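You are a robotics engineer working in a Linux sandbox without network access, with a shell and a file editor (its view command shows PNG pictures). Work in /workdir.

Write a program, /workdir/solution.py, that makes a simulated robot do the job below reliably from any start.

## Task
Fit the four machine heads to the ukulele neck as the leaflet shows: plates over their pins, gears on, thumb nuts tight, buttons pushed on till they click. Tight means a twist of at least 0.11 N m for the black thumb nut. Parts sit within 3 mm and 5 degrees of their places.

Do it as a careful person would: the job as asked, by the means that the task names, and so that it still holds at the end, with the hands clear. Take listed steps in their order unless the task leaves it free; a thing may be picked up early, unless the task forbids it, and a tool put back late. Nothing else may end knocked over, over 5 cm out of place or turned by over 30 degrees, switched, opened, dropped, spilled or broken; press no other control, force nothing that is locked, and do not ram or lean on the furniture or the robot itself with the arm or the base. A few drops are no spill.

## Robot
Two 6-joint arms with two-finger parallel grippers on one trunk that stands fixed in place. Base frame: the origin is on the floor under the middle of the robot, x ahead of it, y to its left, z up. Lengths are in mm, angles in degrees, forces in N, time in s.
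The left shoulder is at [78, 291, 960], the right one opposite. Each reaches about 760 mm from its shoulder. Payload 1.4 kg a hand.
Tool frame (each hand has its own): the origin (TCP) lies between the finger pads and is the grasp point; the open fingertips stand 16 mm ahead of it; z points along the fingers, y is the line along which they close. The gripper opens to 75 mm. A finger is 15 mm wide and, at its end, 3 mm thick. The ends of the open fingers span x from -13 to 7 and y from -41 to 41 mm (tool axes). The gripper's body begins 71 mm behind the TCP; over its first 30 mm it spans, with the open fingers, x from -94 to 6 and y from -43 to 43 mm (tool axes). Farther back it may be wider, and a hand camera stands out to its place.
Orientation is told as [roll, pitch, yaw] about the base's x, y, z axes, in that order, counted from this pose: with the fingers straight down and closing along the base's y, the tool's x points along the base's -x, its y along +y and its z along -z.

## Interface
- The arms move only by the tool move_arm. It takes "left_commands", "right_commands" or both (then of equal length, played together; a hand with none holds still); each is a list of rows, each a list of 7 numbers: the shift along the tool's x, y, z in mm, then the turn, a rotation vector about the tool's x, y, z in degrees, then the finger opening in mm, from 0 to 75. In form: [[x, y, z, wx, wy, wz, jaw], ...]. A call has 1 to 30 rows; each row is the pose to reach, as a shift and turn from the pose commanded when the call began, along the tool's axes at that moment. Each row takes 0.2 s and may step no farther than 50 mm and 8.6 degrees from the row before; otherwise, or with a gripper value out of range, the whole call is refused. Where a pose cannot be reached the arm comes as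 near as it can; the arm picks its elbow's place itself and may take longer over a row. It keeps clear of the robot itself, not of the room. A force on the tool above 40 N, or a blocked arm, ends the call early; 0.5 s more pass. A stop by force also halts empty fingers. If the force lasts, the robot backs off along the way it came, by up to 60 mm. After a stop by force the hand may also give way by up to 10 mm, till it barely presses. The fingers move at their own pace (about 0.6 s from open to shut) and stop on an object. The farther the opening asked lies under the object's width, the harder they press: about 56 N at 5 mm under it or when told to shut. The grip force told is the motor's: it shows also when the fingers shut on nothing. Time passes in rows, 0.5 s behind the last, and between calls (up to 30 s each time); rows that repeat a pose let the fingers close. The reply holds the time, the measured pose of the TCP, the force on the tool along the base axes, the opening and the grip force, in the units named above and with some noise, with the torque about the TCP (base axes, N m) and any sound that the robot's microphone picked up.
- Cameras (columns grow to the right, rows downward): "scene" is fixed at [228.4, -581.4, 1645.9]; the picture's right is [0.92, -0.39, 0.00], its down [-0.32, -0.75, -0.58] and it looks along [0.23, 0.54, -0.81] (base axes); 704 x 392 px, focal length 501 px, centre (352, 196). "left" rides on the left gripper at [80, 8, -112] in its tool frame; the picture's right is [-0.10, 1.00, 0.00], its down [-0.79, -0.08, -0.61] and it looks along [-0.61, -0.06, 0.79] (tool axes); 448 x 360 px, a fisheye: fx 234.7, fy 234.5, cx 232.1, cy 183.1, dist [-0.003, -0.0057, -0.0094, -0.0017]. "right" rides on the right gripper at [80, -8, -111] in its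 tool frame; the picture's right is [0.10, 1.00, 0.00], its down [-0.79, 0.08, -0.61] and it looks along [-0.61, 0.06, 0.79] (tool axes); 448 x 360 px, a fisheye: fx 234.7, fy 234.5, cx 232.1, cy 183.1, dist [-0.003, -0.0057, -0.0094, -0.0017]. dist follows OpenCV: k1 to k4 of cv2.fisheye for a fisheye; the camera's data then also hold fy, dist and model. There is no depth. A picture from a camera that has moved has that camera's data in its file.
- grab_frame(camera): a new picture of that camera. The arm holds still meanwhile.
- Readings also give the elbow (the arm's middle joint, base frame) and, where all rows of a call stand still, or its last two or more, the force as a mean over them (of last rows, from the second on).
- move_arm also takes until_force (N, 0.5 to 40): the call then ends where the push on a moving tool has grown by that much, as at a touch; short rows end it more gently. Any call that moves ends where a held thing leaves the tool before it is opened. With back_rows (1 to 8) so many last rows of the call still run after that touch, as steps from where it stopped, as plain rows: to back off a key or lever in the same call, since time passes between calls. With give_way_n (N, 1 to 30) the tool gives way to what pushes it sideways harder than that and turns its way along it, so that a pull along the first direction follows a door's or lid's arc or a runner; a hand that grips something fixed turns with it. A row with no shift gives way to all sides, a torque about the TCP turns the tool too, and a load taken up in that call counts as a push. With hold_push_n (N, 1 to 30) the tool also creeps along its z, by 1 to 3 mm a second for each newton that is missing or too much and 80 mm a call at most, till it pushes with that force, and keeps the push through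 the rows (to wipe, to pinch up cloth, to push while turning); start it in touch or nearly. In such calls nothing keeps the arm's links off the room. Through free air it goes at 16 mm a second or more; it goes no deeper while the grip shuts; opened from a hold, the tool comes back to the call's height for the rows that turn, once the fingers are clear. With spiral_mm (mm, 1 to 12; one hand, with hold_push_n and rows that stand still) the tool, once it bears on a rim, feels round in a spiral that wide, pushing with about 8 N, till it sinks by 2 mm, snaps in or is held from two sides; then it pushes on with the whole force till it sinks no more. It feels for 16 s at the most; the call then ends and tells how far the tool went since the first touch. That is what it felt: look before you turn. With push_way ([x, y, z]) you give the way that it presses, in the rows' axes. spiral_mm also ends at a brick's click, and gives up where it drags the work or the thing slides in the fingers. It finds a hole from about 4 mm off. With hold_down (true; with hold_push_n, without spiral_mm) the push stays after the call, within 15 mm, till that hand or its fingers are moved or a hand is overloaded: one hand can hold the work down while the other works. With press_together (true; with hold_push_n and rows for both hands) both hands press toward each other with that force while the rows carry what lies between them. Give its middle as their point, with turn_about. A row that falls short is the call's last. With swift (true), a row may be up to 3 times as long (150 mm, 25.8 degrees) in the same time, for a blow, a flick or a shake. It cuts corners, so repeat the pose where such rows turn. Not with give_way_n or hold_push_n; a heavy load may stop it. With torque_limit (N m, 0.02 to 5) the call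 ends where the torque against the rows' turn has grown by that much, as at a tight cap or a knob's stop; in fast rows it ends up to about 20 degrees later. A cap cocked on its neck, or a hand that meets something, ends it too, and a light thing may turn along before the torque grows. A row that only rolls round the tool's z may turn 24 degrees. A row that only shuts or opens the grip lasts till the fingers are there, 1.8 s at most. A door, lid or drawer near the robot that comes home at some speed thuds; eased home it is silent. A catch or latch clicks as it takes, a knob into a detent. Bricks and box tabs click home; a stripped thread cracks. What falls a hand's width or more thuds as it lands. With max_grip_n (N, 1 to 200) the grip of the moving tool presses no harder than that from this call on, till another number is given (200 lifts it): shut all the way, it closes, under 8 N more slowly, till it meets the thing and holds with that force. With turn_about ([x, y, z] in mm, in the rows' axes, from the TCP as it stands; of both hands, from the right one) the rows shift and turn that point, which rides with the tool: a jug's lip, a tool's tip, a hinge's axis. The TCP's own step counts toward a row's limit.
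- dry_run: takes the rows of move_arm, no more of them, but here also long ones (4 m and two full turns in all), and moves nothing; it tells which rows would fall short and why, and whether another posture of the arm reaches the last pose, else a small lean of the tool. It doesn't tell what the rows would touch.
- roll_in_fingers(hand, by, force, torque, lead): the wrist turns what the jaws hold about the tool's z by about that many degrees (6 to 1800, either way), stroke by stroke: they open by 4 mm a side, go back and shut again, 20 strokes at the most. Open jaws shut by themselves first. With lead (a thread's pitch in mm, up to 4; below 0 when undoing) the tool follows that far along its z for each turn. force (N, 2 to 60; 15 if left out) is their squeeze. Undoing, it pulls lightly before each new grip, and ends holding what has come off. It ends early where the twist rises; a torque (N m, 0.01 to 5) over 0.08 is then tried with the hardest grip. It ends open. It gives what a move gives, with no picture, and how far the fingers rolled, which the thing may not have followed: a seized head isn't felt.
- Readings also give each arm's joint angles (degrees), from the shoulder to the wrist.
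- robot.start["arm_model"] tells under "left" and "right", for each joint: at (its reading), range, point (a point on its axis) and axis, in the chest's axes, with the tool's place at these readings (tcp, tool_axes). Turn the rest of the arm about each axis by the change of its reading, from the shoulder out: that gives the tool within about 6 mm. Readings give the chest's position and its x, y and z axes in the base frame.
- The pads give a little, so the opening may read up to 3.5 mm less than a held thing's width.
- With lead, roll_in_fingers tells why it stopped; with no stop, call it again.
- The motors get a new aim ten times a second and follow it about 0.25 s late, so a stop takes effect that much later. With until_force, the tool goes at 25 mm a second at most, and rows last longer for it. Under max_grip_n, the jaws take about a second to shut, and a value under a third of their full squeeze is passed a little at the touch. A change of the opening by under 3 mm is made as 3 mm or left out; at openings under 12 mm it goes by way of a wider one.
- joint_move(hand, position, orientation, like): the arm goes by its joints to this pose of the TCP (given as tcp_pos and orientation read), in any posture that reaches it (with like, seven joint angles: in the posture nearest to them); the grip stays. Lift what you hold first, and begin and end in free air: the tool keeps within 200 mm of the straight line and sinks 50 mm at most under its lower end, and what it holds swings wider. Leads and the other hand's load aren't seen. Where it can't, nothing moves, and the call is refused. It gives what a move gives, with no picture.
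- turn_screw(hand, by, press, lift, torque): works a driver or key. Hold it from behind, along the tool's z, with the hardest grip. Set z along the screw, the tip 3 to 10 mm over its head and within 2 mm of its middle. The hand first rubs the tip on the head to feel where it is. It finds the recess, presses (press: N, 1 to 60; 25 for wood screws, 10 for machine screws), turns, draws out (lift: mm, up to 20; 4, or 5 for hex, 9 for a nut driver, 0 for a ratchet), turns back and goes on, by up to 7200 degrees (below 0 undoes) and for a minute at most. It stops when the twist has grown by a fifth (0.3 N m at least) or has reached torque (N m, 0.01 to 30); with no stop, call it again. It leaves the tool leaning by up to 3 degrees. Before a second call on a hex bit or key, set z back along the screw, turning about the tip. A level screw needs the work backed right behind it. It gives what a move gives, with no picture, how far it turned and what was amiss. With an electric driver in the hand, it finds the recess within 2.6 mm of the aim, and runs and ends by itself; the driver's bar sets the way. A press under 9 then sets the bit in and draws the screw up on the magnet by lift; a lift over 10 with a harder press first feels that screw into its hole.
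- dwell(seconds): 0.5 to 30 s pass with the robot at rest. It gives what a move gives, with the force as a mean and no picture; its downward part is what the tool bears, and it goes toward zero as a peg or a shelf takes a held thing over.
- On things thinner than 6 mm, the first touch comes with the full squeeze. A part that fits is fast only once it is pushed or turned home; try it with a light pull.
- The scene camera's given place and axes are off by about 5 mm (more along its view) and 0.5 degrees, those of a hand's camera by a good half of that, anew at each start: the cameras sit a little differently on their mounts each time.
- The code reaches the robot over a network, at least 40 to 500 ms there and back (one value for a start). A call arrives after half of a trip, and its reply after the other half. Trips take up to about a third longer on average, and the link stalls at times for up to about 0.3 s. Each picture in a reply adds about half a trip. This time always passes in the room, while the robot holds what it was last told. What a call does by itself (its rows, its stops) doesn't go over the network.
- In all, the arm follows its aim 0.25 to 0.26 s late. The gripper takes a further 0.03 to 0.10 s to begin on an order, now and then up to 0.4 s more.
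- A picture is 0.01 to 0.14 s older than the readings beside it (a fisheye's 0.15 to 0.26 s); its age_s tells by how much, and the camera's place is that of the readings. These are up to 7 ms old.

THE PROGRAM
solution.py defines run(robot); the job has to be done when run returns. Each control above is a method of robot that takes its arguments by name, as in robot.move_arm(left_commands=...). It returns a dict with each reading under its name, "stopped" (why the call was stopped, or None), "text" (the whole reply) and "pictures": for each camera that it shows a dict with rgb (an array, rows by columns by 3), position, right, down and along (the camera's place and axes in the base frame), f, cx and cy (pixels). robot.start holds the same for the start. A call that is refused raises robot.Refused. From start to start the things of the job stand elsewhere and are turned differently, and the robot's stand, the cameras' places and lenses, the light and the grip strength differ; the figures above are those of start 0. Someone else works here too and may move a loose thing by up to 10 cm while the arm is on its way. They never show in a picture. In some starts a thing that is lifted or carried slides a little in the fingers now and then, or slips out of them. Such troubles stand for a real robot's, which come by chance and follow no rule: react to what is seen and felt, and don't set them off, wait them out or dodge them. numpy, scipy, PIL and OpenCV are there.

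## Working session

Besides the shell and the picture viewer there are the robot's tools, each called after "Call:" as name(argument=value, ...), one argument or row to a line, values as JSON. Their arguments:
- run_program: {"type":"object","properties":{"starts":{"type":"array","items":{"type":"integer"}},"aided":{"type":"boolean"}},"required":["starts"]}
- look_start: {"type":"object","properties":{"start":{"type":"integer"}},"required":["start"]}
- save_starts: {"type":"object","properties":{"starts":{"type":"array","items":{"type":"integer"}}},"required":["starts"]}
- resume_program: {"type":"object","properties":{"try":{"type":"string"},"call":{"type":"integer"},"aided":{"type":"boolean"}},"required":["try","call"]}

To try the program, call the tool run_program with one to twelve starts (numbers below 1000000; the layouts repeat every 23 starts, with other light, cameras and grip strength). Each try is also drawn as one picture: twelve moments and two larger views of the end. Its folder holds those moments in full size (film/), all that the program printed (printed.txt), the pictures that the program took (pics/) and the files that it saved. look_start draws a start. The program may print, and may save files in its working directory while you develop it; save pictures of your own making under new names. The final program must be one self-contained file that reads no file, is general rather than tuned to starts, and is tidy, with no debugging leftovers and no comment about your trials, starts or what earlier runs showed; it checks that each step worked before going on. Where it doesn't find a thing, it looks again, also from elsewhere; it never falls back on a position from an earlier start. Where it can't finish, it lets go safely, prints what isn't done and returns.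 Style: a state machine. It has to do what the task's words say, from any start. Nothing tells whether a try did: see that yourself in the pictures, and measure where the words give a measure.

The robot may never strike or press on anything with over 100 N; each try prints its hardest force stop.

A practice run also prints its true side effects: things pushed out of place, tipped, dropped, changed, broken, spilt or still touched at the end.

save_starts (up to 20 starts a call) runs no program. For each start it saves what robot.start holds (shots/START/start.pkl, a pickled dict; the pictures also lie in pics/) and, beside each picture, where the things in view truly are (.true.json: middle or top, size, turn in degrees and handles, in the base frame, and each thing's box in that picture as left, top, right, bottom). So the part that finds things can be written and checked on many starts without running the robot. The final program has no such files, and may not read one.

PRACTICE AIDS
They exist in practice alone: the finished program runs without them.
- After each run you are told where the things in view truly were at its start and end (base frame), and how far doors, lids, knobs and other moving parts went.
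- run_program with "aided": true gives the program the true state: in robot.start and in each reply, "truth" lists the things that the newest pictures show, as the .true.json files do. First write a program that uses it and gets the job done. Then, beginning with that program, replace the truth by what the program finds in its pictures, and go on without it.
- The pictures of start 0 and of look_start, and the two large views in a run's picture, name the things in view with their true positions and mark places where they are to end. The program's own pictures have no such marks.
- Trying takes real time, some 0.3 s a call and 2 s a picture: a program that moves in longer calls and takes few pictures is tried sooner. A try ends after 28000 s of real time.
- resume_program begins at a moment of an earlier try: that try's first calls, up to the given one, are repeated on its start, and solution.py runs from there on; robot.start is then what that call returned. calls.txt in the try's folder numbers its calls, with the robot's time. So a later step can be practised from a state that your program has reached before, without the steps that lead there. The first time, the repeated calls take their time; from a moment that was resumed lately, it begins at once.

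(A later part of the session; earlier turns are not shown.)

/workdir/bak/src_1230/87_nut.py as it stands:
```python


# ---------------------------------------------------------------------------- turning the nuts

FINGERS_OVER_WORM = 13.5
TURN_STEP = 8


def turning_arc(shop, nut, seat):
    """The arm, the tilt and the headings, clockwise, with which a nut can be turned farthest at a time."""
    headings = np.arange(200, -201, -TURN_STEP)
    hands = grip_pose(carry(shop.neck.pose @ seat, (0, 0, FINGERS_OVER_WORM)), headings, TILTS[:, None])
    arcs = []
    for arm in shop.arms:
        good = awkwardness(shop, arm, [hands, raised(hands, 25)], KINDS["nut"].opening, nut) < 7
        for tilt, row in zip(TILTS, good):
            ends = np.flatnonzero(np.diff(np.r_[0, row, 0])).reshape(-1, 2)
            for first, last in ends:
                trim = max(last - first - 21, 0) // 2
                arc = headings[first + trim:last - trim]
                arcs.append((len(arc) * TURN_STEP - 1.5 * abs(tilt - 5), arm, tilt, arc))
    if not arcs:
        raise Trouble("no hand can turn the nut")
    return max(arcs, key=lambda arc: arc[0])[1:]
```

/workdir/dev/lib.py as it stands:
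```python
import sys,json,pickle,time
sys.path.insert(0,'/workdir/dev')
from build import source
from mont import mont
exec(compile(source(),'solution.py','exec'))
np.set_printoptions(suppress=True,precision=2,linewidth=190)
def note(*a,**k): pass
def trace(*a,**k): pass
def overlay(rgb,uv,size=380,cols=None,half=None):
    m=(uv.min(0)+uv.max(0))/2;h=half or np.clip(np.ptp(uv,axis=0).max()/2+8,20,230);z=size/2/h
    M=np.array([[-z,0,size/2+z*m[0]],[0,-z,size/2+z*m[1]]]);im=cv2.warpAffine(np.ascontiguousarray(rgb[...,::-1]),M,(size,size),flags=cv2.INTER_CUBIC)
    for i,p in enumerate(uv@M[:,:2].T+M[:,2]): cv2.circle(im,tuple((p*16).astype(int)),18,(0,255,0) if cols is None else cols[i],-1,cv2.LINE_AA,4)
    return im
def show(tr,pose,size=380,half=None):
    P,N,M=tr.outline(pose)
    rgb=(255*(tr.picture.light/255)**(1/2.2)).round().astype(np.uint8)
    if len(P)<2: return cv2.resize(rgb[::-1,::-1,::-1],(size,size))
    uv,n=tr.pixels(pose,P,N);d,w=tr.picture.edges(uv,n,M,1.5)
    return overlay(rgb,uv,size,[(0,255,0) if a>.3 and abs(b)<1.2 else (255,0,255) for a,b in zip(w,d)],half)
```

```bash
cd /workdir; cat dev/src/73_parts.py dev/src/75_survey.py dev/src/80_grasp.py
```

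```text
# ------------------------------------------------------------------------------- finding parts

@dataclass
class Find:
    """A part that the pictures show on the bench."""
    kind: str
    pose: np.ndarray
    support: float
    snugness: float = 0.0

    @property
    def middle(self):
        return carry(self.pose, SHAPES[self.kind].middle)


# For each kind: the radius that it fills on the bench and the ring round it that it leaves free.
BLOBS = {"plate": (14, 30, 36), "gear": (9, 16, 21), "nut": (7, 14, 19), "button": (10, 18, 23)}


def blobs(shop, views, kind, centre, reach):
    """Places on the bench where the views have a patch of this kind's colour and size, best first."""
    steps = span(reach + 40, 2.0)
    cells = grid(centre[0] + steps, centre[1] + steps, [shop.bench.pose[2, 3] + (2 if kind == "plate" else 5)])
    total, count = np.zeros((2, len(cells)), np.float32)
    for view in views:
        near = np.flatnonzero(np.linalg.norm(cells - view.camera[:3, 3], axis=1) < 600)
        colour, shown = view.colours(cells[near])
        weight = shown * view.unscreened(cells[near], shop) * (300 / np.linalg.norm(cells[near] - view.camera[:3, 3], axis=1)) ** 4
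        if kind == "plate":
            total[near] += weight * (1 - likeness("bench", colour)) * ramp(colour[:, 1], 0.08, -0.02)
        else:
            total[near] += weight * likeness(SHAPES[kind].solids[0].material, colour)
        count[near] += weight
    share = (total / (count + 0.01)).reshape(len(steps), -1)
    inner, low, high = BLOBS[kind]
    radii = np.linalg.norm(grid(span(high, 2.0), span(high, 2.0)), axis=1).reshape(len(span(high, 2.0)), -1)
    disc, ring = radii <= inner, (radii >= low) & (radii <= high)
    merit = cv2.filter2D(share, -1, (disc / disc.sum() - ring / ring.sum()).astype(np.float32))
    peaks = np.flatnonzero((merit > 0.4) & (merit == cv2.dilate(merit, np.ones((inner + 1, inner + 1), np.uint8))))
    peaks = peaks[(np.abs(cells[peaks, :2] - centre[:2]).max(1) <= reach) & (shop.beside_neck(cells[peaks]) > 2)]
    return cells[peaks[np.argsort(-merit.ravel()[peaks])][:14]]


def identify(shop, views, kind, place, skip=None):
    """Fit a kind's shape near a place in the nearest views that show it."""
    shape = SHAPES[kind]
    views = [view for view in views if view.colours(place[None])[1][0] and view.unscreened(place[None], shop)[0]]
    views = sorted(views, key=lambda view: np.linalg.norm(view.camera[:3, 3] - place))[:4]
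    trackers = [(shop.tracker(view, shape, skip), inverse(view.camera)) for view in views]
    shifts = np.pad(grid(span(5, 1.7), span(5, 1.7)), ((0, 0), (0, 4)))
    trials = []
    for yaw in range(0, 360, 10) if kind in ("plate", "button") else [0]:
        pose = flat(*place[:2], shop.bench.pose[2, 3], yaw)
        merit = sum((tracker.scores(into @ pose, shifts, 2.0) for tracker, into in trackers[:2]), np.zeros(len(shifts)))
        trials.append((merit.max(), pose @ twisted(shifts[merit.argmax()])))
    finds = []
    for _, pose in sorted(trials, key=lambda trial: -trial[0])[:5]:
        cov = np.diag(np.square([2.5, 2.5, 0.5, 0.1, 0.1, 8 if len(trials) > 1 else 0]))
        sightings = [(tracker.fit(into @ pose, into @ pose, cov, (3, 2, 1.5)), into) for tracker, into in trackers]
        sightings = [(sighting, inverse(into) @ sighting.pose) for sighting, into in sightings if sighting.count >= 12]
        if sightings:
            weights = np.array([sighting.count for sighting, _ in sightings]) ** 2
            twist = np.average([twist_of(inverse(pose) @ seen) for _, seen in sightings], axis=0, weights=weights)
            marks = np.average([(sighting.support, sighting.snugness) for sighting, _ in sightings], axis=0, weights=weights)
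            finds.append(Find(kind, pose @ twisted(twist * (1, 1, 0, 0, 0, 1)), *marks))
    return max(finds, key=lambda find: find.snugness, default=Find(kind, flat(*place), 0.0))


def detect(shop, views, kinds, centre, reach, skip=None):
    """The parts that the views show round a place, the surest first, no two in one spot."""
    finds = [identify(shop, views, kind, place, skip) for kind in kinds for place in blobs(shop, views, kind, centre, reach)]
    kept = []
    for find in sorted(finds, key=lambda find: -find.support):
        if find.support > 0.3 and all(np.linalg.norm(find.middle - other.middle) > 22 for other in kept):
            kept.append(find)
    return kept


# -------------------------------------------------------------------------------------- survey

def find_neck(shop):
    """Look about from high up and match the neck's shape to the mahogany that shows."""
    views = []
    for inward, turn in ((-5, 0), (30, 10), (10, -35), (25, 45)):
        for arm in shop.arms:
            way = -np.sign(arm.linkage.foot[1])
            shop.travel(arm, lookout(arm, way * inward, 250, 50, 18, way * turn), 75)
            views.append(shop.look(arm))
            shop.measure_fingers(views[-1])
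        if len(views) >= 4:
            merit, x, y, z, yaw = max(match_neck(views, z) for z in arm.linkage.foot[2] - np.arange(120, 241, 30))
            trace("neck", merit, x, y, z, yaw)  # dev
            if merit > 0.4:
                shop.bench = Thing(shop.belief, "bench", None, None, flat(0, 0, z - NECK_HEIGHT), [0, 0, 25, 0, 0, 0])
                shop.neck = Thing(shop.belief, "neck", NECK, shop.bench, flat(x, y, NECK_HEIGHT, yaw), [25, 25, 0.2, 0.05, 0.05, 5])
                return views
    raise Trouble("the neck is not to be seen")


def match_neck(views, z):
    cells = grid(np.arange(100, 900, 6), np.arange(-700, 700, 6), [z])
    total, count = np.zeros((2, len(cells)), np.float32)
    for view in views:
        colour, shown = view.colours(cells)
        weight = shown / np.linalg.norm(cells - view.camera[:3, 3], axis=1) ** 4 * 400 ** 4
        total += weight * likeness("wood", colour) * ramp(colour[:, 1], 0.25, 0.15)
        count += weight
    wood = (total / (count + 0.05)).reshape(134, 234)
    best = []
    for yaw in range(-90, 91, 5):
        stencil = np.zeros((121, 121), np.uint8)
        for outline in (HEADSTOCK, grid((-22, 22), (-330, -100))[[0, 1, 3, 2]]):
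            corners = carry(spin(2, yaw), np.c_[outline, 0 * outline[:, 0]])[:, 1::-1] / 6 + 60
            cv2.fillConvexPoly(stencil, cv2.convexHull(np.round(corners).astype(np.int32)), 1)
        rim = cv2.dilate(stencil, np.ones((11, 11), np.uint8)) - stencil
        merit = cv2.filter2D(wood, -1, (stencil / stencil.sum() - rim / rim.sum()).astype(np.float32), borderType=cv2.BORDER_CONSTANT)
        best.append((merit.max(), *cells[merit.argmax()], yaw))
    return max(best)


def find_leaflet(shop):
    """Try the leaflet at all places behind the neck against the survey's pictures."""
    guesses = grid(np.arange(30, 220, 8), np.arange(-280, 1, 12), np.arange(-24, 25, 3))
    middle = shop.neck.pose @ flat(110, -140, -NECK_HEIGHT)
    twists = np.zeros((len(guesses), 6))
    twists[:, [0, 1, 5]] = guesses - (110, -140, 0)
    merit = 0
    for view in shop.survey:
        merit = merit + shop.tracker(view, LEAFLET).sparse_scores(inverse(view.camera) @ middle, twists)
    local = inverse(shop.bench.pose) @ middle @ twisted(twists[np.argmax(merit)])
    trace("leaflet", guesses[np.argmax(merit)], merit.max())  # dev
    shop.leaflet = Thing(shop.belief, "leaflet", LEAFLET, shop.bench, local, [6, 8, 0, 0, 0, 2])


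def viewpoints(shop, arm, target, distances, lowest):
    """Postures, clear of everything, from which the camera has the target well in view."""
    options = grid(distances, span(105, 15), np.arange(-20, 41, 10))
    bearing = np.degrees(np.arctan2(*(target[:2] - arm.linkage.foot[:2])[::-1]))
    gaze = unit(np.array([0, -0.28, 1.0]))
    points = carry(arm.model.mount, options[:, :1] * gaze)
    poses = hand_pose(target, bearing + options[:, 1], options[:, 2], points)
    q = arm.model.joints_for(poses)
    tips = carry(poses, TIP)
    fit = (arm.linkage.spare(q) > 6) & (tips[:, 2] > shop.bench.pose[2, 3] + lowest)
    fit[fit] = shop.clearance(arm, q[fit], 75) > 25
    return poses[fit], options[fit]


def calibrate(shop, arm, distances, lowest, count):
    """See the headstock from postures that differ as much as they can."""
    taken, seen = [], 0
    for _ in range(count + 2):
        poses, options = viewpoints(shop, arm, shop.neck.pose[:3, 3], distances, lowest)
        if seen == count or not len(poses):
            break
        marks = options / (60, 60, 18)
        if taken:
            merit = np.linalg.norm(marks[:, None] - taken, axis=2).min(1) - 0.5 * marks[:, 0] - 0.3 * np.abs(marks[:, 1])
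        else:
            merit = -np.abs(marks[:, 1]) - 0.5 * marks[:, 0]
        taken.append(marks[merit.argmax()])
        shop.travel(arm, poses[merit.argmax()], 75)
        view = shop.look(arm)
        shop.survey.append(view)
        seen += view.anchored
    return seen


def cover(shop, arm, cells, wanted, count, height=190):
    """Take the views that show most of the cells; wanted tells how many more views each needs."""
    options = grid(span(75, 15), np.arange(200, 481, 40), (-15, 0, 15), span(80, 40))
    poses = lookout(arm, options[:, 0], options[:, 1], shop.bench.pose[2, 3] + height - arm.linkage.foot[2], options[:, 2], options[:, 3])
    q = arm.model.joints_for(poses)
    local = carry(inverse(shop.neck.pose) @ poses, (0, 0, 0))
    fit = (arm.linkage.spare(q) > 6) & (np.abs(local[:, 1]) < 330) & (local[:, 0] < 40)
    fit[fit] = shop.clearance(arm, q[fit], 75) > 30
    poses, sample_view = poses[fit], next(view for view in shop.survey if view.model is arm.model)
    worth = []
    for camera in poses @ arm.model.mount:
        shown = sample(sample_view.open_pixels, sample_view.picture.project(carry(inverse(camera), cells))) > 0.5
        for shape, pose in ((PLATFORM, np.eye(4)), (NECK, shop.neck.pose), (LEAFLET, shop.leaflet.pose)):
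            into = inverse(pose)
            shown[shown] = shape.solids[0].entry(carry(into, camera[:3, 3]), carry(into, cells[shown]), 15) > 1
        worth.append(shown * ramp(np.linalg.norm(cells - camera[:3, 3], axis=1), 560, 380))
    worth, views = np.array(worth), []
    for _ in range(count * (len(poses) > 0)):
        gains = worth @ np.maximum(wanted, 0) ** 2
        best = gains.argmax()
        if gains[best] < 0.02 * len(cells):
            break
        wanted -= worth[best]
        shop.travel(arm, poses[best], 75)
        views.append(shop.look(arm))
        worth[np.linalg.norm((poses @ arm.model.mount - poses[best] @ arm.model.mount)[:, :3, 3], axis=1) < 60] = 0
    return views


def bench_cells(shop):
    """Points all over the part of the bench that the arms can get at."""
    cells = carry(shop.neck.pose, grid(np.arange(-320, 281, 30), np.arange(-440, 441, 30), [4 - NECK_HEIGHT]))
    reach = np.min([np.linalg.norm(cells[:, :2] - arm.linkage.foot[:2], axis=1) for arm in shop.arms], axis=0)
    return cells[(reach < 760) & (shop.distances(cells) > 0)]


def survey(shop):
    lookouts = find_neck(shop)
    shop.survey = []
    arms = sorted(shop.arms, key=lambda arm: np.linalg.norm(arm.linkage.foot - shop.neck.pose[:3, 3]))
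    for arm in arms:
        shop.park(shop.other(arm))
        if not calibrate(shop, arm, (260, 320, 400, 500), 190, 3):
            raise Trouble(f"the {arm.side} camera does not make out the headstock")
    shop.survey += lookouts
    find_leaflet(shop)
    cells = bench_cells(shop)
    wanted = np.full(len(cells), 3.0)
    for arm in arms[::-1]:
        shop.park(shop.other(arm))
        calibrate(shop, arm, (180, 220), 95, 2)
        shop.survey += cover(shop, arm, cells, wanted, 5)
    shop.heights = Heights(shop)
    shop.heights.leave_out([])


# ------------------------------------------------------------------------------------- grasps

@dataclass(frozen=True)
class Kind:
    """How a kind of part is held, and where it ends in the frame of its seat."""
    name: str
    pinch: tuple  # where the pads take it, and the height of their lowest corner
    width: float
    opening: float
    is_round: bool
    home: tuple
    entry: tuple  # from its home to where the fitting begins
    stages: tuple = ()  # on the way down its post: the height to reach, the margin and the push
    rest: float = 0  # how high over its home it comes to rest


KINDS = {
    "plate": Kind("machine head plate", (0, SHAFT_Y, PLATE_THICKNESS), 8, 18, False, (0, 0, 0), (0, 0, 22),
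                  ((13, 2.5, 0), (0, 1.3, 4))),
    "gear": Kind("brass gear", (0, 0, 2), 24, 38, True, (0, 0, PLATE_THICKNESS), (0, 0, 20),
                 ((11, 2.5, 0), (5, 1.8, 3))),
    "nut": Kind("thumb nut", (0, 0, 2), 18, 32, True, (0, 0, PLATE_THICKNESS + 8), (0, 0, 11),
                ((6, 1.0, 3),), 6.2),
    "button": Kind("tuning button", (-1, 0, 0), 27.5, 41, False, (-43.5, SHAFT_Y, SHAFT_Z - 4.5), (-15, 0, 0)),
}
TILTS = np.arange(-30, 46, 5.0)
HEADINGS = np.arange(0, 360, 15.0)
HOVER = 35


def raised(pose, height):
    return frame((0, 0, height)) @ pose


def grip_pose(place, heading, tilt):
    """The hand with its pads over a place and their lowest corner at its height."""
    pinch = np.stack(np.broadcast_arrays(np.interp(tilt, (0, 45), (-0.8, 2)), 0, 12), -1)
    pose = hand_pose(place, heading, tilt, pinch)
    pose[..., 2, 3] += np.asarray(place)[..., 2] - carry(pose, TOES)[..., 2].min(-1)
    return pose


@dataclass
class Grasp:
    """An arm, with the hand's heading told from the part's x axis, and its tilt."""
    arm: Arm
    turn: float
    tilt: float

    def pose(self, kind, pose):
        return grip_pose(carry(pose, KINDS[kind].pinch), yaw_of(pose) + self.turn, self.tilt)


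def awkwardness(shop, arm, ways, opening, skip=None):
    """What speaks against each way, a list of the hand's poses; infinite where it can't be taken."""
    q = arm.model.joints_for(np.array(ways))
    spare = arm.linkage.spare(q).min(0)
    cost = np.full(spare.shape, np.inf)
    fit = spare > 4.5
    if fit.any():
        room = shop.clearance(arm, q[:, fit], opening, skip, working=True).min(0)
        cost[fit] = np.where(room > 1, 20 / np.clip(room, 1, 15) + 20 / np.minimum(spare[fit] - 3, 25), np.inf)
    return cost


def grasp_costs(shop, kind, poses, turns, skip=None, entry=(0, 0, 0)):
    """The costs of holding a part at these poses, over arm, pose, turn and tilt."""
    places = carry(poses, KINDS[kind].pinch)[:, None, None]
    hands = grip_pose(places, (yaw_of(poses)[:, None] + turns)[..., None], TILTS)
    before = frame(poses[:, :3, :3] @ np.array(entry, float))[:, None, None] @ hands
    ways = [hands, raised(before, HOVER if entry[2] == 0 else 10)] + [before] * bool(entry[0])
    taste = np.abs(TILTS - 8) / 12
    return np.array([awkwardness(shop, arm, ways, KINDS[kind].opening, skip) + taste for arm in shop.arms])


def free_spots(shop, part):
    """Bare places on the bench, well apart, where a part can be set down."""
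    heights = shop.heights
    room = heights.spread(heights.bare).ravel()
    for other in shop.parts:
        if other is not part and other.parent is shop.bench:
            room = np.minimum(room, np.linalg.norm(heights.cells - other.middle[:2], axis=1) - other.shape.radius)
    room = np.minimum(room, shop.beside_neck(np.c_[heights.cells, np.zeros(len(room))]) - 15)
    reach = np.array([np.linalg.norm(heights.cells - arm.linkage.foot[:2], axis=1) for arm in shop.arms])
    merit = np.minimum(room, part.shape.radius + 25) - 0.08 * np.abs(reach - 390).min(0) - 0.03 * reach.max(0)
    merit[room < part.shape.radius + 6] = -np.inf
    spots = []
    while len(spots) < 10 and np.isfinite(merit.max()):
        spots.append(heights.cells[merit.argmax()])
        merit[np.linalg.norm(heights.cells - spots[-1], axis=1) < 55] = -np.inf
    return np.array(spots).reshape(-1, 2)


def spot_poses(shop, part, spots, options):
    """The part's poses for options of (the spot's number, yaw)."""
    centres = np.c_[spots[options[:, 0].astype(int)], np.full(len(options), shop.bench.pose[2, 3])]
    return frame(centres) @ spin(2, options[:, 1]) @ flat(*-part.shape.middle[:2])


@dataclass
class Plan:
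    """How to take a part, and the level pose to bring it to: its home, or a stop on the bench."""
    grasp: Grasp
    goal: np.ndarray
    direct: bool
    cost: float


def plan_move(shop, part, home, stops=True, whim=0):
    """The cheapest grasp that gets a part home, if need be by setting it down and taking it anew.

    A whim varies the choice, so that what has failed isn't tried in just the same way."""
    kind = KINDS[part.kind]
    turns = HEADINGS if kind.is_round else np.array([0.0, 180.0])

    def by_hold(costs):
        """A round part is held alike from every heading."""
        return costs.min(2, keepdims=True) if kind.is_round else costs

    taking = grasp_costs(shop, part.kind, part.pose[None], turns, part)
    taking += int(whim) * shop.random.uniform(0, 1, taking.shape)
    fitting = grasp_costs(shop, part.kind, home[None], turns, part, kind.entry)
    goals, ending, onward = home[None], fitting, np.zeros(1)
    if stops and np.isfinite(taking.min()) and (taking + by_hold(fitting)).min() > 16:
        spots = free_spots(shop, part)
        options = grid(np.arange(len(spots)), [0] if kind.is_round else HEADINGS)
        poses = spot_poses(shop, part, spots, options)
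        resting = grasp_costs(shop, part.kind, poses, turns, part)
        holds, rest = by_hold(resting), by_hold(fitting)
        for _ in range(2):
            after = (holds + rest).min((0, 2, 3)) + 4
            rest = np.minimum(rest, (holds + after[:, None, None]).min(1, keepdims=True, initial=np.inf))
        goals, ending, onward = np.concatenate([goals, poses]), np.concatenate([fitting, resting], 1), np.append(0, after)
    total = taking + by_hold(ending) + onward[:, None, None]
    side, goal, turn, tilt = np.unravel_index(total.argmin(), total.shape)
    swivel = turns[ending[side, goal, :, tilt].argmin()] - turns[turn] if kind.is_round else 0
    return Plan(Grasp(shop.arms[side], turns[turn], TILTS[tilt]), goals[goal] @ spin(2, swivel), goal == 0, total.min())
```

```bash
cd /workdir; cat dev/src/85_skills.py dev/src/86_stock.py dev/src/87_nut.py dev/src/88_button.py
```

```text
# ------------------------------------------------------------------------------------- skills

DOWN = np.array([0.0, 0.0, -1.0])
ON_BENCH = np.array([3, 3, 0, 0, 0, 8.0])
IN_HAND = np.array([2.5, 1, 2.5, 3, 8, 5.0])
ON_SEAT = np.array([0.4, 0.4, 0.3, 0.5, 0.5, 1.5])
OFF_SEAT = np.array([2, 2, 5, 5, 5, 5.0])


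class Missing(Trouble):
    """A part is not where it was last seen."""


def slack_of(part, slack):
    """A round part's turn about its own axis doesn't show."""
    return slack * (1, 1, 1, 1, 1, not KINDS[part.kind].is_round)


def lay(shop, part, pose, doubt):
    """From now on the part lies flat on the bench near this pose."""
    local = inverse(shop.bench.pose) @ pose
    part.put(shop.bench, flat(*local[:2, 3], 0, yaw_of(local)), slack_of(part, ON_BENCH * doubt))


def hand_for(arm, pose):
    """The hand's pose that gives its part this pose."""
    return pose @ inverse(arm.held.seen_from(arm.model))


def touch_down(shop, arm, pose, level):
    """Lower the fingers' ends on to something at a level over the bench, and learn the hand's height."""
    toe = TOES[carry(pose, TOES)[:, 2].argmin()]
    for _ in range(3):
        arm.glide(pose, toe, 2.5 * DOWN)
        if arm.model.pose_at(arm.aimed_joints)[2, 3] < arm.pose[2, 3] - 1.5 or arm.force[2] > 1.5:
            break
        pose = raised(pose, -3)
    above = carry(arm.pose, toe)[2] - shop.bench.pose[2, 3] - level
    if above > 4.5:
        raise Trouble("the fingers came down on top of something")
    shop.note_touch(arm.model, toe, shop.bench, level)


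def pick(shop, part, grasp):
    arm, kind = grasp.arm, KINDS[part.kind]
    arm.move([arm.model.joints_for(raised(grasp.pose(part.kind, part.pose), 15 - kind.pinch[2]))], kind.opening, settle=True)
    if not shop.measure(shop.look(arm), part, slack=slack_of(part, ON_BENCH)):
        raise Missing(f"the {kind.name} has gone")
    if part.parent is shop.bench:
        level = kind.pinch[2] * (part.kind == "plate")
        touch_down(shop, arm, raised(grasp.pose(part.kind, part.pose), level - kind.pinch[2]), level)
    arm.glide(grasp.pose(part.kind, part.pose))
    note("pick off", twist_of(inverse(grasp.pose(part.kind, part.pose)) @ arm.pose))  # dev
    arm.set_jaw(kind.width + 4, kind.width - 1, 0, 0, 0)
    note("gap", arm.gap, arm.reply[arm.side + "_finger_force"])  # dev
    if not -4 < arm.gap - kind.width < 2.5:
        raise Missing(f"the fingers did not close on the {kind.name}")
    take_over(arm, part, grasp.turn)
    arm.move([arm.model.joints_for(raised(arm.pose, HOVER))], step=12)


def take_over(arm, part, turn):
    """The part is in the fingers: they have centred it and turned it square."""
    kind, hand = KINDS[part.kind], arm.pose
    pinch = carry(part.pose, kind.pinch)
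    pinch -= hand[:3, 1] * ((pinch - hand[:3, 3]) @ hand[:3, 1])
    heading = np.degrees(np.arctan2(-hand[0, 1], hand[1, 1]))
    pose = flat(*pinch, heading - (0 if kind.is_round else turn)) @ frame(-np.array(kind.pinch))
    part.put(arm.model, inverse(hand) @ pose, slack_of(part, np.array([0.7, 0.4, 0.4, 0.8, 0.8, 1.5])))
    arm.held = part


def check_hold(shop, arm):
    """Look at the held part, and at the neck if it shows. Returns the view, if the part is made out."""
    part = arm.held
    if not holds(arm):
        raise Missing(f"the {KINDS[part.kind].name} has slipped out")
    view = shop.look(arm)
    return view if shop.measure(view, part, 0.4, 10, slack_of(part, IN_HAND)) else None


def holds(arm):
    return arm.held is not None and arm.gap > KINDS[arm.held.kind].width - 5


def let_go(shop, arm, parent, opening):
    part, arm.held = arm.held, None
    if part is not None:
        part.hand_over(parent)
    q = arm.model.q
    arm.play([q] * 5, [arm.jaw, arm.jaw, opening, opening, opening])
    arm.glide(raised(arm.pose, 18), step=6)


def set_down(shop, arm, goal):
    """Lay the held part on the bench."""
    part = arm.held
    shop.travel(arm, hand_for(arm, raised(goal, 25)))
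    check_hold(shop, arm)
    arm.glide(hand_for(arm, goal), carry(part.seen_from(arm.model), KINDS[part.kind].pinch), 3 * DOWN, step=4)
    note("set down at", part.seen_from(shop.bench)[2, 3], arm.force)  # dev
    let_go(shop, arm, shop.bench, KINDS[part.kind].opening)
    lay(shop, part, part.pose, 0.5)


def offset(shop, part, home):
    """The part's twist from its home, which is told in the neck's frame."""
    return twist_of(inverse(home) @ part.seen_from(shop.neck))


def line_up(shop, arm, goal):
    """Bring the held part to a pose in the neck's frame, looking and correcting."""
    seen = False
    for attempt in range(4):
        view = check_hold(shop, arm)
        seen |= view is not None
        off = offset(shop, arm.held, goal)
        note("line up", seen, off, arm.held.doubt(shop.neck))  # dev
        if view and view.anchored and attempt and np.linalg.norm(off[:3]) < 1.8:
            return
        hand = hand_for(arm, shop.neck.pose @ goal)
        if np.linalg.norm(off[3:]) > 15 or arm.linkage.spare(arm.model.joints_for(hand)) < 1:
            raise Trouble("the part has shifted too far in the fingers")
        arm.glide(hand)
    if not seen:
        raise Trouble("the part can't be made out in the fingers")


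def sink(shop, arm, home, height, margin, force):
    """Lower the held part along its post to a height over its home, feeling round where it catches."""
    part = arm.held
    for attempt in range(6):
        point = part.seen_from(arm.model)[:3, 3]
        if attempt:
            check_hold(shop, arm)
            caught = max(height, offset(shop, part, home)[2] - 1)
            arm.seek(hand_for(arm, shop.neck.pose @ raised(home, caught)), point, 2 * DOWN, 1.6 + 0.4 * attempt, 2 * attempt)
        arm.glide(hand_for(arm, shop.neck.pose @ raised(home, height)), point, force * DOWN)
        note("lower", attempt, height, force, offset(shop, part, home), arm.force)  # dev
        if offset(shop, part, home)[2] < height + margin:
            return
    raise Trouble(f"the {KINDS[part.kind].name} does not go down its post")


def find_on_seat(shop, arm, part, pose):
    """Look for a part that was let go near a pose in the neck's frame, also from higher up."""
    for rise in (0, 25, 30):
        if rise:
            shop.travel(arm, raised(arm.pose, rise), 50)
        part.put(shop.neck, pose, slack_of(part, ON_SEAT))
        if shop.measure(shop.look(arm), part, slack=slack_of(part, OFF_SEAT)):
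            return True
    return False


# ------------------------------------------------------------------------------- keeping stock

def take_stock(shop, views, kinds, centre, reach):
    """Add the parts that the views show and that aren't known yet. Returns how many are likely ones."""
    added = 0
    for find in detect(shop, views, kinds, centre, reach):
        if all(np.linalg.norm(find.middle - part.middle) > 20 for part in shop.parts):
            part = Thing(shop.belief, find.kind, SHAPES[find.kind], shop.bench, np.eye(4), np.zeros(6))
            lay(shop, part, find.pose, 1)
            part.trust = find.support
            shop.parts.append(part)
            added += part.trust > 0.5
    shop.heights.leave_out([part for part in shop.parts if part.parent is shop.bench and part.trust > 0.4])
    return added


def look_round(shop, kind, centre, reach):
    """Take new views of the bench round a place until they show a part of the kind that isn't known yet."""
    cells = bench_cells(shop)
    cells = cells[np.linalg.norm(cells[:, :2] - centre[:2], axis=1) < reach]
    wanted, views = np.full(len(cells), 3.0), []
    for arm in sorted(shop.arms, key=lambda arm: np.linalg.norm(arm.linkage.foot - centre)):
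        shop.park(shop.other(arm))
        views += cover(shop, arm, cells, wanted, 2 + reach // 150, shop.random.uniform(130, 190))
        if take_stock(shop, views, [kind], centre, reach):
            return True
    return False


def confirm(shop, view, part):
    """Make sure from close by that a part lies where it is thought to, and how it is turned."""
    if not shop.measure(view, part, slack=slack_of(part, ON_BENCH)):
        return False
    find = identify(shop, [view], part.kind, part.middle, part)
    note("confirm", part.kind, find.support, find.snugness, wrap(yaw_of(find.pose) - yaw_of(part.pose)))  # dev
    if not KINDS[part.kind].is_round and abs(wrap(yaw_of(find.pose) - yaw_of(part.pose))) > 15 and find.support > 0.7:
        lay(shop, part, find.pose, 0.5)
    return True


def resting_place(shop, arm):
    """A level pose on a bare spot of the bench to which the hand can bring what it holds."""
    part = arm.held
    spots = free_spots(shop, part)
    options = grid(np.arange(len(spots)), HEADINGS)
    poses = spot_poses(shop, part, spots, options)
    hands = hand_for(arm, poses)
    cost = awkwardness(shop, arm, [hands, raised(hands, HOVER)], KINDS[part.kind].opening, part)
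    if not np.isfinite(cost.min(initial=np.inf)):
        raise Trouble("there is no place to lay the part down")
    return poses[(cost + np.linalg.norm(twist_of(inverse(arm.pose) @ hands), axis=1) / 100).argmin()]


# ---------------------------------------------------------------------------- turning the nuts

class NutTurner:
    """Turns a thumb nut with the fingers, stroke by stroke, sweeping just over the worm."""

    HEIGHT, STEP, OPENING = 14.0, 8, 29
    LIGHT_GRIP = 15  # slips on the nut before it can harm the thread
    SEATED_TWIST, TIGHT_TWIST = 0.1, 0.22  # as read, with the wrist's friction in them

    def __init__(self, shop, nut, home):
        self.shop, self.nut, self.home = shop, nut, home
        self.arm, self.tilt, self.arc = self.longest_arc()
        note("ARC", self.arm.side, self.tilt, self.arc[[0, -1]])  # dev

    def hands(self, headings, tilt, rise=0):
        return grip_pose(carry(self.shop.neck.pose, (*self.home[:2, 3], self.HEIGHT + rise)), headings, tilt)

    def longest_arc(self):
        """The arm, the tilt and the headings, clockwise, with which the nut can be turned farthest at a time."""
        headings = np.arange(200, -201, -self.STEP)
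        hands = self.hands(headings, TILTS[:, None])
        arcs = []
        for arm in self.shop.arms:
            good = awkwardness(self.shop, arm, [hands, raised(hands, 25)], self.OPENING, self.nut) < 7
            for tilt, row in zip(TILTS, good):
                for first, last in np.flatnonzero(np.diff(np.r_[0, row, 0])).reshape(-1, 2):
                    trim = max(last - first - 21, 0) // 2
                    arc = headings[first + trim:last - trim]
                    arcs.append((len(arc) * self.STEP - 1.5 * abs(tilt - 5), arm, tilt, arc))
        if not arcs:
            raise Trouble("no hand can turn the nut")
        return max(arcs, key=lambda arc: arc[0])[1:]

    def postures(self, headings, rise=0, press=0):
        q = self.arm.model.joints_for(self.hands(headings, self.tilt, rise))
        return q + np.array([self.arm.strain(row, TIP, press * DOWN) for row in q])

    def arrive(self):
        """See the nut from both ends of the arc, which also teaches the arm's errors along it."""
        self.shop.park(self.shop.other(self.arm))
        for heading in self.arc[[-1, 0]]:
            self.shop.travel(self.arm, self.hands(heading, self.tilt, 26), self.OPENING)
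            self.height()

    def height(self):
        """How high over its home the nut is seen; None if it doesn't show."""
        self.shop.belief.loosen(self.nut, [0, 0, 1.5, 0, 0, 0])
        seen = self.shop.measure(self.shop.look(self.arm), self.nut, 0.4)
        note("HEIGHT", seen, offset(self.shop, self.nut, self.home))  # dev
        return offset(self.shop, self.nut, self.home)[2] if seen else None

    def stroke(self, centre):
        """Turn through the arc with a light grip and come back open. Returns the twist at its end."""
        arm = self.arm
        if centre:
            arm.glide(self.hands(self.arc[0], self.tilt))
        q = self.postures(self.arc, press=2)
        arm.play([q[0]] * 5 + list(q[1:]), 0, max_grip_n=self.LIGHT_GRIP)
        twist, gap = arm.torque[2], arm.gap
        note("STROKE", "gap", gap, arm.reply[arm.side + "_finger_force"], arm.force, arm.torque, arm.model.lag[5], arm.reply.get("heard"))  # dev
        q = self.postures(self.arc, rise=1)
        arm.play([q[-1]] * 3 + list(q[-1:0:-2]) + [q[0]], self.OPENING, max_grip_n=200, swift=True)
        if abs(gap - KINDS["nut"].width) > 4:
            raise Missing("the thumb nut is not between the fingers")
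        return twist

    def run_down(self):
        """Turn until the nut bears on the gear."""
        for count in range(36):
            twist = self.stroke(centre=count < 4)
            if twist > self.SEATED_TWIST or count % 5 == 4:
                height = self.height()
                if height is not None and height < 1 and (twist > self.SEATED_TWIST or height < -0.3):
                    return
        raise Trouble("the thumb nut does not run down")

    def tighten(self):
        """Turn with the full grip by a few degrees at a time until the twist is felt twice running."""
        arm, felt = self.arm, 0
        arm.glide(self.hands(self.arc[1], self.tilt))
        arm.set_jaw(20, 0, 0, 0)
        for q in self.postures(np.arange(self.arc[1], self.arc[-1], -3), press=1):
            arm.play([q])
            felt = felt + 1 if arm.torque[2] > self.TIGHT_TWIST else 0
            note("TIGHTEN", arm.torque, arm.model.lag[5], arm.reply.get("heard"))  # dev
            if felt == 2:
                break
        let_go(self.shop, arm, None, self.OPENING)
        return felt == 2


# ------------------------------------------------------------------------ pushing the buttons on

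class ButtonPusher:
    """Finds the shaft with the held button's socket and pushes the button home."""

    MOUTH = -9.3  # how far from its home the button meets the shaft's end
    PUSHES = (13, 18, 24)

    def __init__(self, shop, arm, plate):
        self.shop, self.arm, self.plate, self.button = shop, arm, plate, arm.held

    @property
    def home(self):
        return button_home(self.shop, self.plate)

    @property
    def off(self):
        return offset(self.shop, self.button, self.home)

    @property
    def socket(self):
        return carry(self.button.seen_from(self.arm.model), (13.5, 0, 4.5))

    def along(self, force):
        return force * (self.shop.neck.pose @ self.home)[:3, 0]

    def hand(self, depth):
        return hand_for(self.arm, self.shop.neck.pose @ self.home @ flat(depth, 0))

    def go(self, depth, force=0):
        self.arm.glide(self.hand(depth), self.socket, self.along(force))
        note("BUTTON", depth, force, self.off, self.arm.force)  # dev
        return self.off

    def sight(self):
        view = check_hold(self.shop, self.arm)
        if view:
            self.shop.measure(view, self.plate, 0.5, shape=SHAFT)
        note("SHAFT", twist_of(self.plate.seen_from(self.shop.neck)), self.off)  # dev

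    def enter(self):
        """Press lightly on the shaft's end and feel round until the socket takes it."""
        for attempt in range(12):
            if attempt % 3:
                self.arm.seek(self.hand(self.MOUTH + 1), self.socket, self.along(1.8), 1.8 + 0.15 * attempt, 2 * attempt)
                note("SEEK", self.off)  # dev
            else:
                if attempt:
                    self.go(self.MOUTH - 5)
                self.sight()
            off = self.go(self.MOUTH + 3, 1.5)
            if off[0] > self.MOUTH + 2.8:
                if np.abs(off[1:3]).max() < 4:
                    return
                self.go(self.MOUTH - 5)
        raise Trouble("the button's socket does not find the shaft")

    def push(self):
        """Push in ever harder pulses until it clicks; without a click, try it with a light pull."""
        arm = self.arm
        self.go(-2, 2)
        for force in self.PUSHES:
            q = arm.model.joints_for(self.hand(self.off[0]))
            strain = arm.strain(q, self.socket, self.along(force))
            rising = np.linspace(0, 1, int(np.abs(strain).max() / 5) + 3)
            rows = list(q + np.outer(np.r_[rising, 1, 1, 1, rising[:0:-1], 2 / force], strain))
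            arm.send(arm.between(rows[:1]) + rows[1:])
            note("PUSH", force, self.off, arm.reply.get("heard"), arm.reply["stopped"])  # dev
            if any(sound in str(arm.reply.get("heard")) for sound in ("snap", "click")):
                return
        depth = self.off[0]
        if self.go(depth - 3, -2.5)[0] < depth - 3:
            raise Trouble("the button has not clicked")


def button_home(shop, plate):
    seat = plate.seen_from(shop.neck)
    return flat(*seat[:2, 3], 0, yaw_of(seat)) @ frame(KINDS["button"].home)
```

```bash
cd /workdir; cat dev/src/90_machine.py dev/hook.py dev/x_exp.py dev/build.py dev/ed.py
```

```text
# --------------------------------------------------------------------------- the state machine

@dataclass
class Step:
    """One part to fit on one seat. Its part is the one that sits there so far."""
    kind: str
    seat: int
    part: Thing = None
    done: bool = False
    setbacks: int = 0


class Job:
    """Each state is a method that does one thing, checks it and returns the next state."""

    PATIENCE = 8

    def __init__(self, robot):
        self.shop = Shop(robot)
        self.steps = {(kind, seat): Step(kind, seat) for kind in KINDS for seat in range(len(SEATS))}
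        self.step = self.part = self.plan = self.goal = self.arm = None
        self.mishaps = 0

    def run(self):
        state = self.survey
        while state is not None:
            note("STATE", state.__name__)  # dev
            try:
                state = state()
            except Trouble as trouble:
                print(f"{state.__name__}: {trouble}")
                note("TROUBLE", trouble)  # dev
                state = self.after_trouble(state)

    def after_trouble(self, state):
        self.mishaps = self.mishaps + 1 if state in (self.survey, self.recover, self.finish) else 0
        if self.mishaps >= 3 or state == self.finish:
            return self.report if state == self.finish else self.finish
        if state == self.survey:
            return self.survey
        self.step.setbacks += 1
        return self.recover

    @property
    def home(self):
        """Where the present step's part belongs, in the neck's frame."""
        if self.step.kind == "button":
            return button_home(self.shop, self.steps["plate", self.step.seat].part)
        return SEATS[self.step.seat] @ frame(KINDS[self.step.kind].home)

    def is_due(self, step):
        below = list(KINDS)[:list(KINDS).index(step.kind)]
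        return not step.done and step.setbacks < self.PATIENCE and all(self.steps[kind, step.seat].done for kind in below)

    # ---- finding

    def survey(self):
        shop = self.shop
        survey(shop)
        take_stock(shop, shop.survey, KINDS, shop.neck.pose[:3, 3], 480)
        note("SURVEYED", *[(part.kind, round(float(part.trust), 2), *part.middle[:2].round().tolist()) for part in shop.parts])  # dev
        return self.choose

    def choose(self):
        shop = self.shop
        step = self.step = next((step for step in self.steps.values() if self.is_due(step)), None)
        if step is None:
            return self.finish
        self.part, self.goal = step.part, self.home
        if step.part is not None:
            return self.check
        lacking = sum(other.kind == step.kind and other.part is None for other in self.steps.values())
        loose = [part for part in shop.parts if part.kind == step.kind and part.parent is shop.bench and part.trust > 0.4]
        if not loose:
            return self.search
        likeliest = sorted(loose, key=lambda part: -part.trust)[:lacking]
        self.part = min(likeliest, key=lambda part: min(plan_move(shop, part, shop.neck.pose @ self.home, False).cost, 40) - 10 * part.trust)
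        return self.approach

    def search(self):
        """No part of the kind is known any more: look over the whole bench again."""
        self.step.setbacks += 1
        if not look_round(self.shop, self.step.kind, self.shop.neck.pose[:3, 3], 480):
            self.step.setbacks += 2
            print(f"search: no {KINDS[self.step.kind].name} is to be seen")
        return self.choose

    def approach(self):
        """Hover over the part and make sure of its kind and its pose."""
        shop, part = self.shop, self.part
        plan = self.plan = plan_move(shop, part, shop.neck.pose @ self.home, whim=self.step.setbacks)
        note("PLAN", part.kind, self.step.seat, part.middle, plan.grasp.arm.side, plan.grasp.turn, plan.grasp.tilt, plan.direct, plan.cost, plan.goal[:3, 3], yaw_of(plan.goal))  # dev
        if not np.isfinite(plan.cost):
            raise Trouble(f"no hand can take the {KINDS[part.kind].name}")
        arm, before = plan.grasp.arm, part.pose
        self.arm = arm
        shop.park(shop.other(arm))
        shop.travel(arm, raised(plan.grasp.pose(part.kind, part.pose), HOVER), KINDS[part.kind].opening)
        if part.parent is shop.bench and not confirm(shop, shop.look(arm), part):
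            return self.find_again
        change = twist_of(inverse(before) @ part.pose)
        if np.linalg.norm(change[:3]) > 15 or abs(change[5]) > 12:
            self.step.setbacks += 0.25
            return self.approach if self.is_due(self.step) else self.choose
        return self.pick

    def find_again(self):
        """The part is not where it was: look round that place."""
        place = self.part.middle
        self.step.setbacks += 0.5
        self.step.part = None
        if self.part.trust:
            self.shop.parts.remove(self.part)
        look_round(self.shop, self.step.kind, place, 130)
        return self.choose

    # ---- moving parts

    def pick(self):
        self.step.part = None
        pick(self.shop, self.part, self.plan.grasp)
        goal = self.plan.goal @ spin(2, self.plan.grasp.turn * KINDS[self.part.kind].is_round)
        if not self.plan.direct:
            self.goal = goal
            return self.restage
        self.goal = self.home @ spin(2, yaw_of(inverse(self.shop.neck.pose @ self.home) @ goal) * KINDS[self.part.kind].is_round)
        return self.bring

    def restage(self):
        """Lay the part down where it can be taken in a better way."""
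        set_down(self.shop, self.arm, self.goal)
        self.step.setbacks += 0.5
        return self.approach

    def bring(self):
        shop, arm = self.shop, self.arm
        entry = self.goal @ frame(KINDS[self.part.kind].entry)
        shop.travel(arm, hand_for(arm, shop.neck.pose @ raised(entry, 12)))
        line_up(shop, arm, entry)
        return self.push_on if self.part.kind == "button" else self.put_on

    # ---- fitting

    def put_on(self):
        for stage in KINDS[self.part.kind].stages:
            sink(self.shop, self.arm, self.goal, *stage)
        return self.release

    def push_on(self):
        pusher = ButtonPusher(self.shop, self.arm, self.steps["plate", self.step.seat].part)
        pusher.enter()
        pusher.push()
        self.goal = pusher.home
        return self.release

    def release(self):
        self.step.part = self.part
        let_go(self.shop, self.arm, self.shop.neck, KINDS[self.part.kind].opening - 3)
        return self.check

    def check(self):
        """See whether the part sits in its place; if it sits amiss, take it again."""
        shop, part, kind = self.shop, self.part, KINDS[self.part.kind]
        if not find_on_seat(shop, self.arm, part, raised(self.goal, kind.rest)):
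            return self.find_again
        off = offset(shop, part, self.goal)
        note("AFTER", part.kind, off)  # dev
        if np.linalg.norm(off[:2]) > 2.5 or off[2] > kind.rest + 2 or np.linalg.norm(slack_of(part, off)[3:]) > 4.5:
            print(f"check: the {kind.name} sits amiss")
            self.step.setbacks += 1
            return self.approach
        if part.kind == "nut":
            return self.tighten
        self.step.done = True
        return self.choose

    def tighten(self):
        shop, plate = self.shop, self.steps["plate", self.step.seat].part
        turner = NutTurner(shop, self.part, self.goal)
        self.arm = turner.arm
        turner.arrive()
        turner.run_down()
        if not any(turner.tighten() for _ in range(3)):
            raise Trouble("the thumb nut does not get tight")
        self.step.done = True
        plate.put(shop.neck, SEATS[self.step.seat], [0.4, 0.4, 0, 0, 0, 2])
        shop.measure(shop.look(self.arm), plate, 0.35)
        note("PLATE", offset(shop, plate, SEATS[self.step.seat]))  # dev
        return self.choose

    # ---- troubles and the end

    def recover(self):
        """Free the hand, and lay down or find again what it held."""
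        shop, arm = self.shop, self.arm
        if arm is None:
            return self.choose
        if holds(arm):
            return self.put_back
        lost = arm.held is not None
        let_go(shop, arm, shop.bench, max(arm.gap, KINDS[self.step.kind].opening))
        return self.find_again if lost else self.choose

    def put_back(self):
        shop, arm, part = self.shop, self.arm, self.part
        entry = self.goal @ frame(KINDS[part.kind].entry)
        if self.plan.direct and np.linalg.norm(offset(shop, part, self.goal)[:3]) < 25:
            arm.glide(hand_for(arm, shop.neck.pose @ entry))
        arm.glide(raised(arm.pose, 15), step=6)
        set_down(shop, arm, resting_place(shop, arm))
        return self.choose

    def finish(self):
        for arm in self.shop.arms:
            if holds(arm):
                set_down(self.shop, arm, resting_place(self.shop, arm))
            self.shop.park(arm)
        return self.report

    def report(self):
        undone = [f"{KINDS[step.kind].name} {step.seat + 1}" for step in self.steps.values() if not step.done]
        print("Not done: " + ", ".join(undone) if undone else "All four machine heads are fitted.")


def run(robot):
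    Job(robot).run()
import pickle as _pickle, traceback as _tb, time as _time
_LOG=[];_NOTES=open('notes.txt','w')
def note(*a):
    print(f'[{len(_LOG)} t={_LOG[-1][2].get("t",0) if _LOG and _LOG[-1][2] else 0:.0f}]',*[np.round(x,2) if isinstance(x,(np.ndarray,float)) else x for x in a],file=_NOTES,flush=True)
def trace(tag,*a):
    if tag=='sight':
        name,tr,g,off,cov,sur,good=a
        if g.count>=8: note('  see',name,'ok' if good else 'NO',f'sup {g.support:.2f} n {g.count} sur {sur:.1f}',off)
    else: note(tag,*a)
class _Rec:
    def __init__(s,r): s._r=r;s.start=r.start;s.Refused=r.Refused
    def __getattr__(s,name):
        def call(**k):
            try: out=getattr(s._r,name)(**k)
            except s._r.Refused as e:
                _LOG.append((name,k,{'refused':str(e)}));raise
            rec={a:b for a,b in out.items() if a!='pictures'}
            if out.get('pictures'): rec['pictures']={c:{a:b for a,b in p.items() if a!='rgb'} for c,p in out['pictures'].items()}
            if 't' not in rec and _LOG: rec['t']=_LOG[-1][2].get('t',0)
            _LOG.append((name,k,rec));return out
        return call
_run=run
def run(robot):
    np.set_printoptions(suppress=True,precision=2,linewidth=200)
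    t0=_time.process_time()
    try: _run(_Rec(robot))
    finally:
        _pickle.dump((robot.start,_LOG),open('log.pkl','wb'))
        print(f'cpu {_time.process_time()-t0:.0f}')
_init=Job.__init__
def _i(s,robot):
    _init(s,robot);s.steps={k:v for k,v in s.steps.items() if k[1] in (1,2)}
Job.__init__=_i
_fin=Job.finish
def finish(s):
    st=s.steps['nut',2];shop=s.shop
    if st.done:
        s.step=st;t=NutTurner(shop,st.part,s.home);arm=t.arm;t.arrive()
        arm.glide(t.hands(t.arc[4],t.tilt));arm.set_jaw(20,0,0,0);h=float(t.arc[4]);h0=yaw_of(arm.pose@spin(1,180))
        def go(d,tag):
            nonlocal h
            h+=d;e=arm.send(t.postures(np.array([h]),press=1));note(tag,round(h-t.arc[4],1),'turned',wrap(yaw_of(arm.pose@spin(1,180))-h0),arm.torque,arm.model.lag[5],arm.gap,arm.reply.get('heard'),e);return e or arm.reply.get('heard')
        for k in range(14): go(2,'UNDO')
        for k in range(50):
            if go(-2,'REDO'): break
        let_go(shop,arm,None,29)
    return _fin(s)
Job.finish=finish
import sys,glob,re
def source(extra=(),dev=True,upto='99'):
    s=''.join(open(f).read() for f in sorted(glob.glob('/workdir/dev/src/*.py')) if f.split('/')[-1][:2]<=upto)
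    if not dev: return ''.join(l for l in s.splitlines(True) if not l.rstrip().endswith('# dev'))
    return s+''.join('\n\n'+open(f).read() for f in extra)
if __name__=='__main__':
    a=sys.argv[1:]
    open('/workdir/solution.py','w').write(source(dev=False) if a==['final'] else source(a+['/workdir/dev/hook.py']))
def sub(p,*pairs):
    import glob
    p=glob.glob('/workdir/dev/src/'+p+'*')[0];s=open(p).read()
    for a,b in zip(pairs[::2],pairs[1::2]):
        assert s.count(a)==1,(p,a,s.count(a));s=s.replace(a,b)
    open(p,'w').write(s)
def cut(p,a,b,new):
    import glob
    p=glob.glob('/workdir/dev/src/'+p+'*')[0];s=open(p).read()
    assert s.count(a)==1,(p,a,s.count(a));i=s.index(a);j=s.index(b,i+1) if b else len(s)
    open(p,'w').write(s[:i]+new+s[j:])
```

View /workdir/start0/pics/000_scene.png

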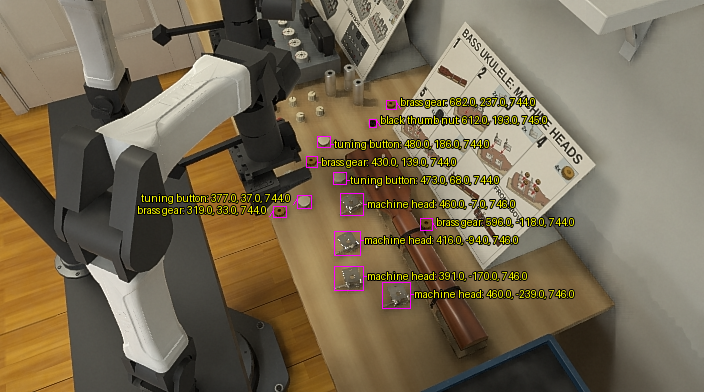

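```bash
cd /workdir; cat dev/v.py dev/passive.py dev/replay.py; ls runs; ls runs/021_start0; ls dev
```

```text
"python3 dev/v.py RUN SCRIPT call[:kind] ... -> overlays of sightings in out/m.png"
from replay import *
run,scr=sys.argv[1:3];want=[a.split(':') for a in sys.argv[3:]]
body=script(scr) if scr!='-' else lib.run
r,T=replay(run,body,until=max(int(w[0]) for w in want)+1);ims=[]
for w in want:
    for t in T:
        if t[0]==int(w[0]) and t[1]=='sight' and t[2].strip('*')==w[1]:
            im=show(t[3],t[4].pose,400,half=float(w[2]) if len(w)>2 else None);cv2.putText(im,f'{t[0]} {t[2]} {t[4].support:.2f}',(4,16),0,.55,(255,255,0),1);ims.append(im)
while len(ims)%4 and len(ims)>4: ims.append(0*ims[0])
cv2.imwrite('out/m.png',np.vstack([np.hstack(ims[i:i+4]) for i in range(0,len(ims),4)]))
"rebuild the shop from any log, whatever the program decided"
from lib import *
import lib,glob
def passive(run,until=None,each=None,nsurvey=None):
    d=glob.glob(f'/workdir/runs/{run}*')[0];start,log=pickle.load(open(d+'/log.pkl','rb'))
    files=iter(sorted((f for f in glob.glob(d+'/pics/*.png') if '/000_' not in f),key=lambda f:int(f.split('/')[-1].split('_')[0])))
    class R:
        def grab_frame(s,camera): return s.next
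    r=R();r.start=start;shop=Shop(r);shop.views={};first=[]
    for n,(name,k,rep) in enumerate(log[:until],1):
        if 'refused' in rep: continue
        if name=='move_arm':
            for arm in shop.arms:
                rows=k.get(arm.side+'_commands')
                if rows:
                    ended=rep['stopped'] or any('out of reach' in key for key in rep)
                    arm.reply=rep;arm.aim=read_pose(rep,arm.side) if ended else arm.aim@twisted(np.array(rows[-1][:6]));arm.jaw=rows[-1][6]
                    arm.model.note(rep,arm.aim)
        elif name=='grab_frame':
            arm=shop.arms[SIDES.index(k['camera'])]
            r.next={'pictures':{arm.side:dict(rep['pictures'][arm.side],rgb=cv2.imread(next(files))[...,::-1].copy())}}
            v=shop.views[n]=shop.look(arm);v.arm=arm
            if shop.neck is None:
                shop.measure_fingers(v);first.append(v)
                if len(first)>=4 and len(first)%2==0:
                    merit,x,y,z,yaw=max(match_neck(first,z) for z in arm.linkage.foot[2]-np.arange(120,241,30))
                    if merit>.4:
                        shop.bench=Thing(shop.belief,"bench",None,None,flat(0,0,z-NECK_HEIGHT),[0,0,25,0,0,0])
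                        shop.neck=Thing(shop.belief,"neck",NECK,shop.bench,flat(x,y,NECK_HEIGHT,yaw),[25,25,.2,.05,.05,5])
            if each: each(shop,n,v)
    return shop
def surveyed(run):
    d=glob.glob(f'/workdir/runs/{run}*')[0]
    n=int(next(l for l in open(d+'/notes.txt') if 'PLAN' in l or 'SURVEYED' in l).split()[0][1:])
    shop=passive(run,n);shop.survey=list(shop.views.values());find_leaflet(shop);return shop
from lib import *
import lib,glob
class End(BaseException): pass
class Replay:
    class Refused(Exception): pass
    def __init__(s,run,until=None):
        s.dir=glob.glob(f'/workdir/runs/{run}*')[0];s.start,s.log=pickle.load(open(s.dir+'/log.pkl','rb'));s.n=0;s.until=until or len(s.log)
        s.files=sorted((f for f in glob.glob(s.dir+'/pics/*.png') if '/000_' not in f),key=lambda f:int(f.split('/')[-1].split('_')[0]));s.k=0
        assert len(s.files)==sum(l[0]=='grab_frame' for l in s.log),len(s.files)
    def __getattr__(s,name):
        def call(**k):
            if s.n>=s.until: raise End('end')
            nm,kw,r=s.log[s.n];s.n+=1
            if nm!=name: raise End(f'call {s.n}: {name} but was {nm}')
            if 'refused' in r: raise s.Refused(r['refused'])
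            r=dict(r)
            if r.get('pictures'): r['pictures']={c:dict(p,rgb=cv2.imread(s.files[s.k])[...,::-1].copy()) for c,p in r['pictures'].items()};s.k+=1
            return r
        return call
def replay(run,body,until=None,verbose=False):
    "returns robot, traces; robot.shop is the Shop"
    r=Replay(run,until);T=[]
    def tr(tag,*a): T.append((r.n,tag,*a))
    lib.trace=tr
    lib.note=(lambda *a:print(r.n,*a)) if verbose else (lambda *a:None)
    init=Shop.__init__
    def keep(s,rob): r.shop=s;init(s,rob)
    Shop.__init__=keep
    try: body(r)
    except End as e: print('replay:',e,r.n)
    except Trouble as e: print('trouble',e,r.n)
    finally: Shop.__init__=init
    return r,T
def script(path):
    exec(open(path).read(),lib.__dict__);return lib.run
002_start1
003_start0
005_start0
006_start10
006_start3
007_start3
008_start19
009_start16
010_start16
010_start3
011_start3
012_start14
012_start16
012_start7
013_start16
013_start5
014_start16
015_start16
016_start16
017_start3
018_start16
019_start16
020_start0
020_start10
020_start14
020_start3
020_start5
020_start7
021_start0
021_start14
021_start16
021_start5
calls.txt
film
film.png
log.pkl
notes.txt
pics
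printed.txt
solution.py
base.py
build.py
cal.py
ed.py
fake.py
geo.py
hook.py
lib.py
mont.py
passive.py
replay.py
src
t1.py
t2.py
t3.py
t4.py
t5.py
v.py
x_all.py
x_dith.py
x_exp.py
x_fit.py
x_nut.py
x_push.py
x_servo.py
x_survey.py
```

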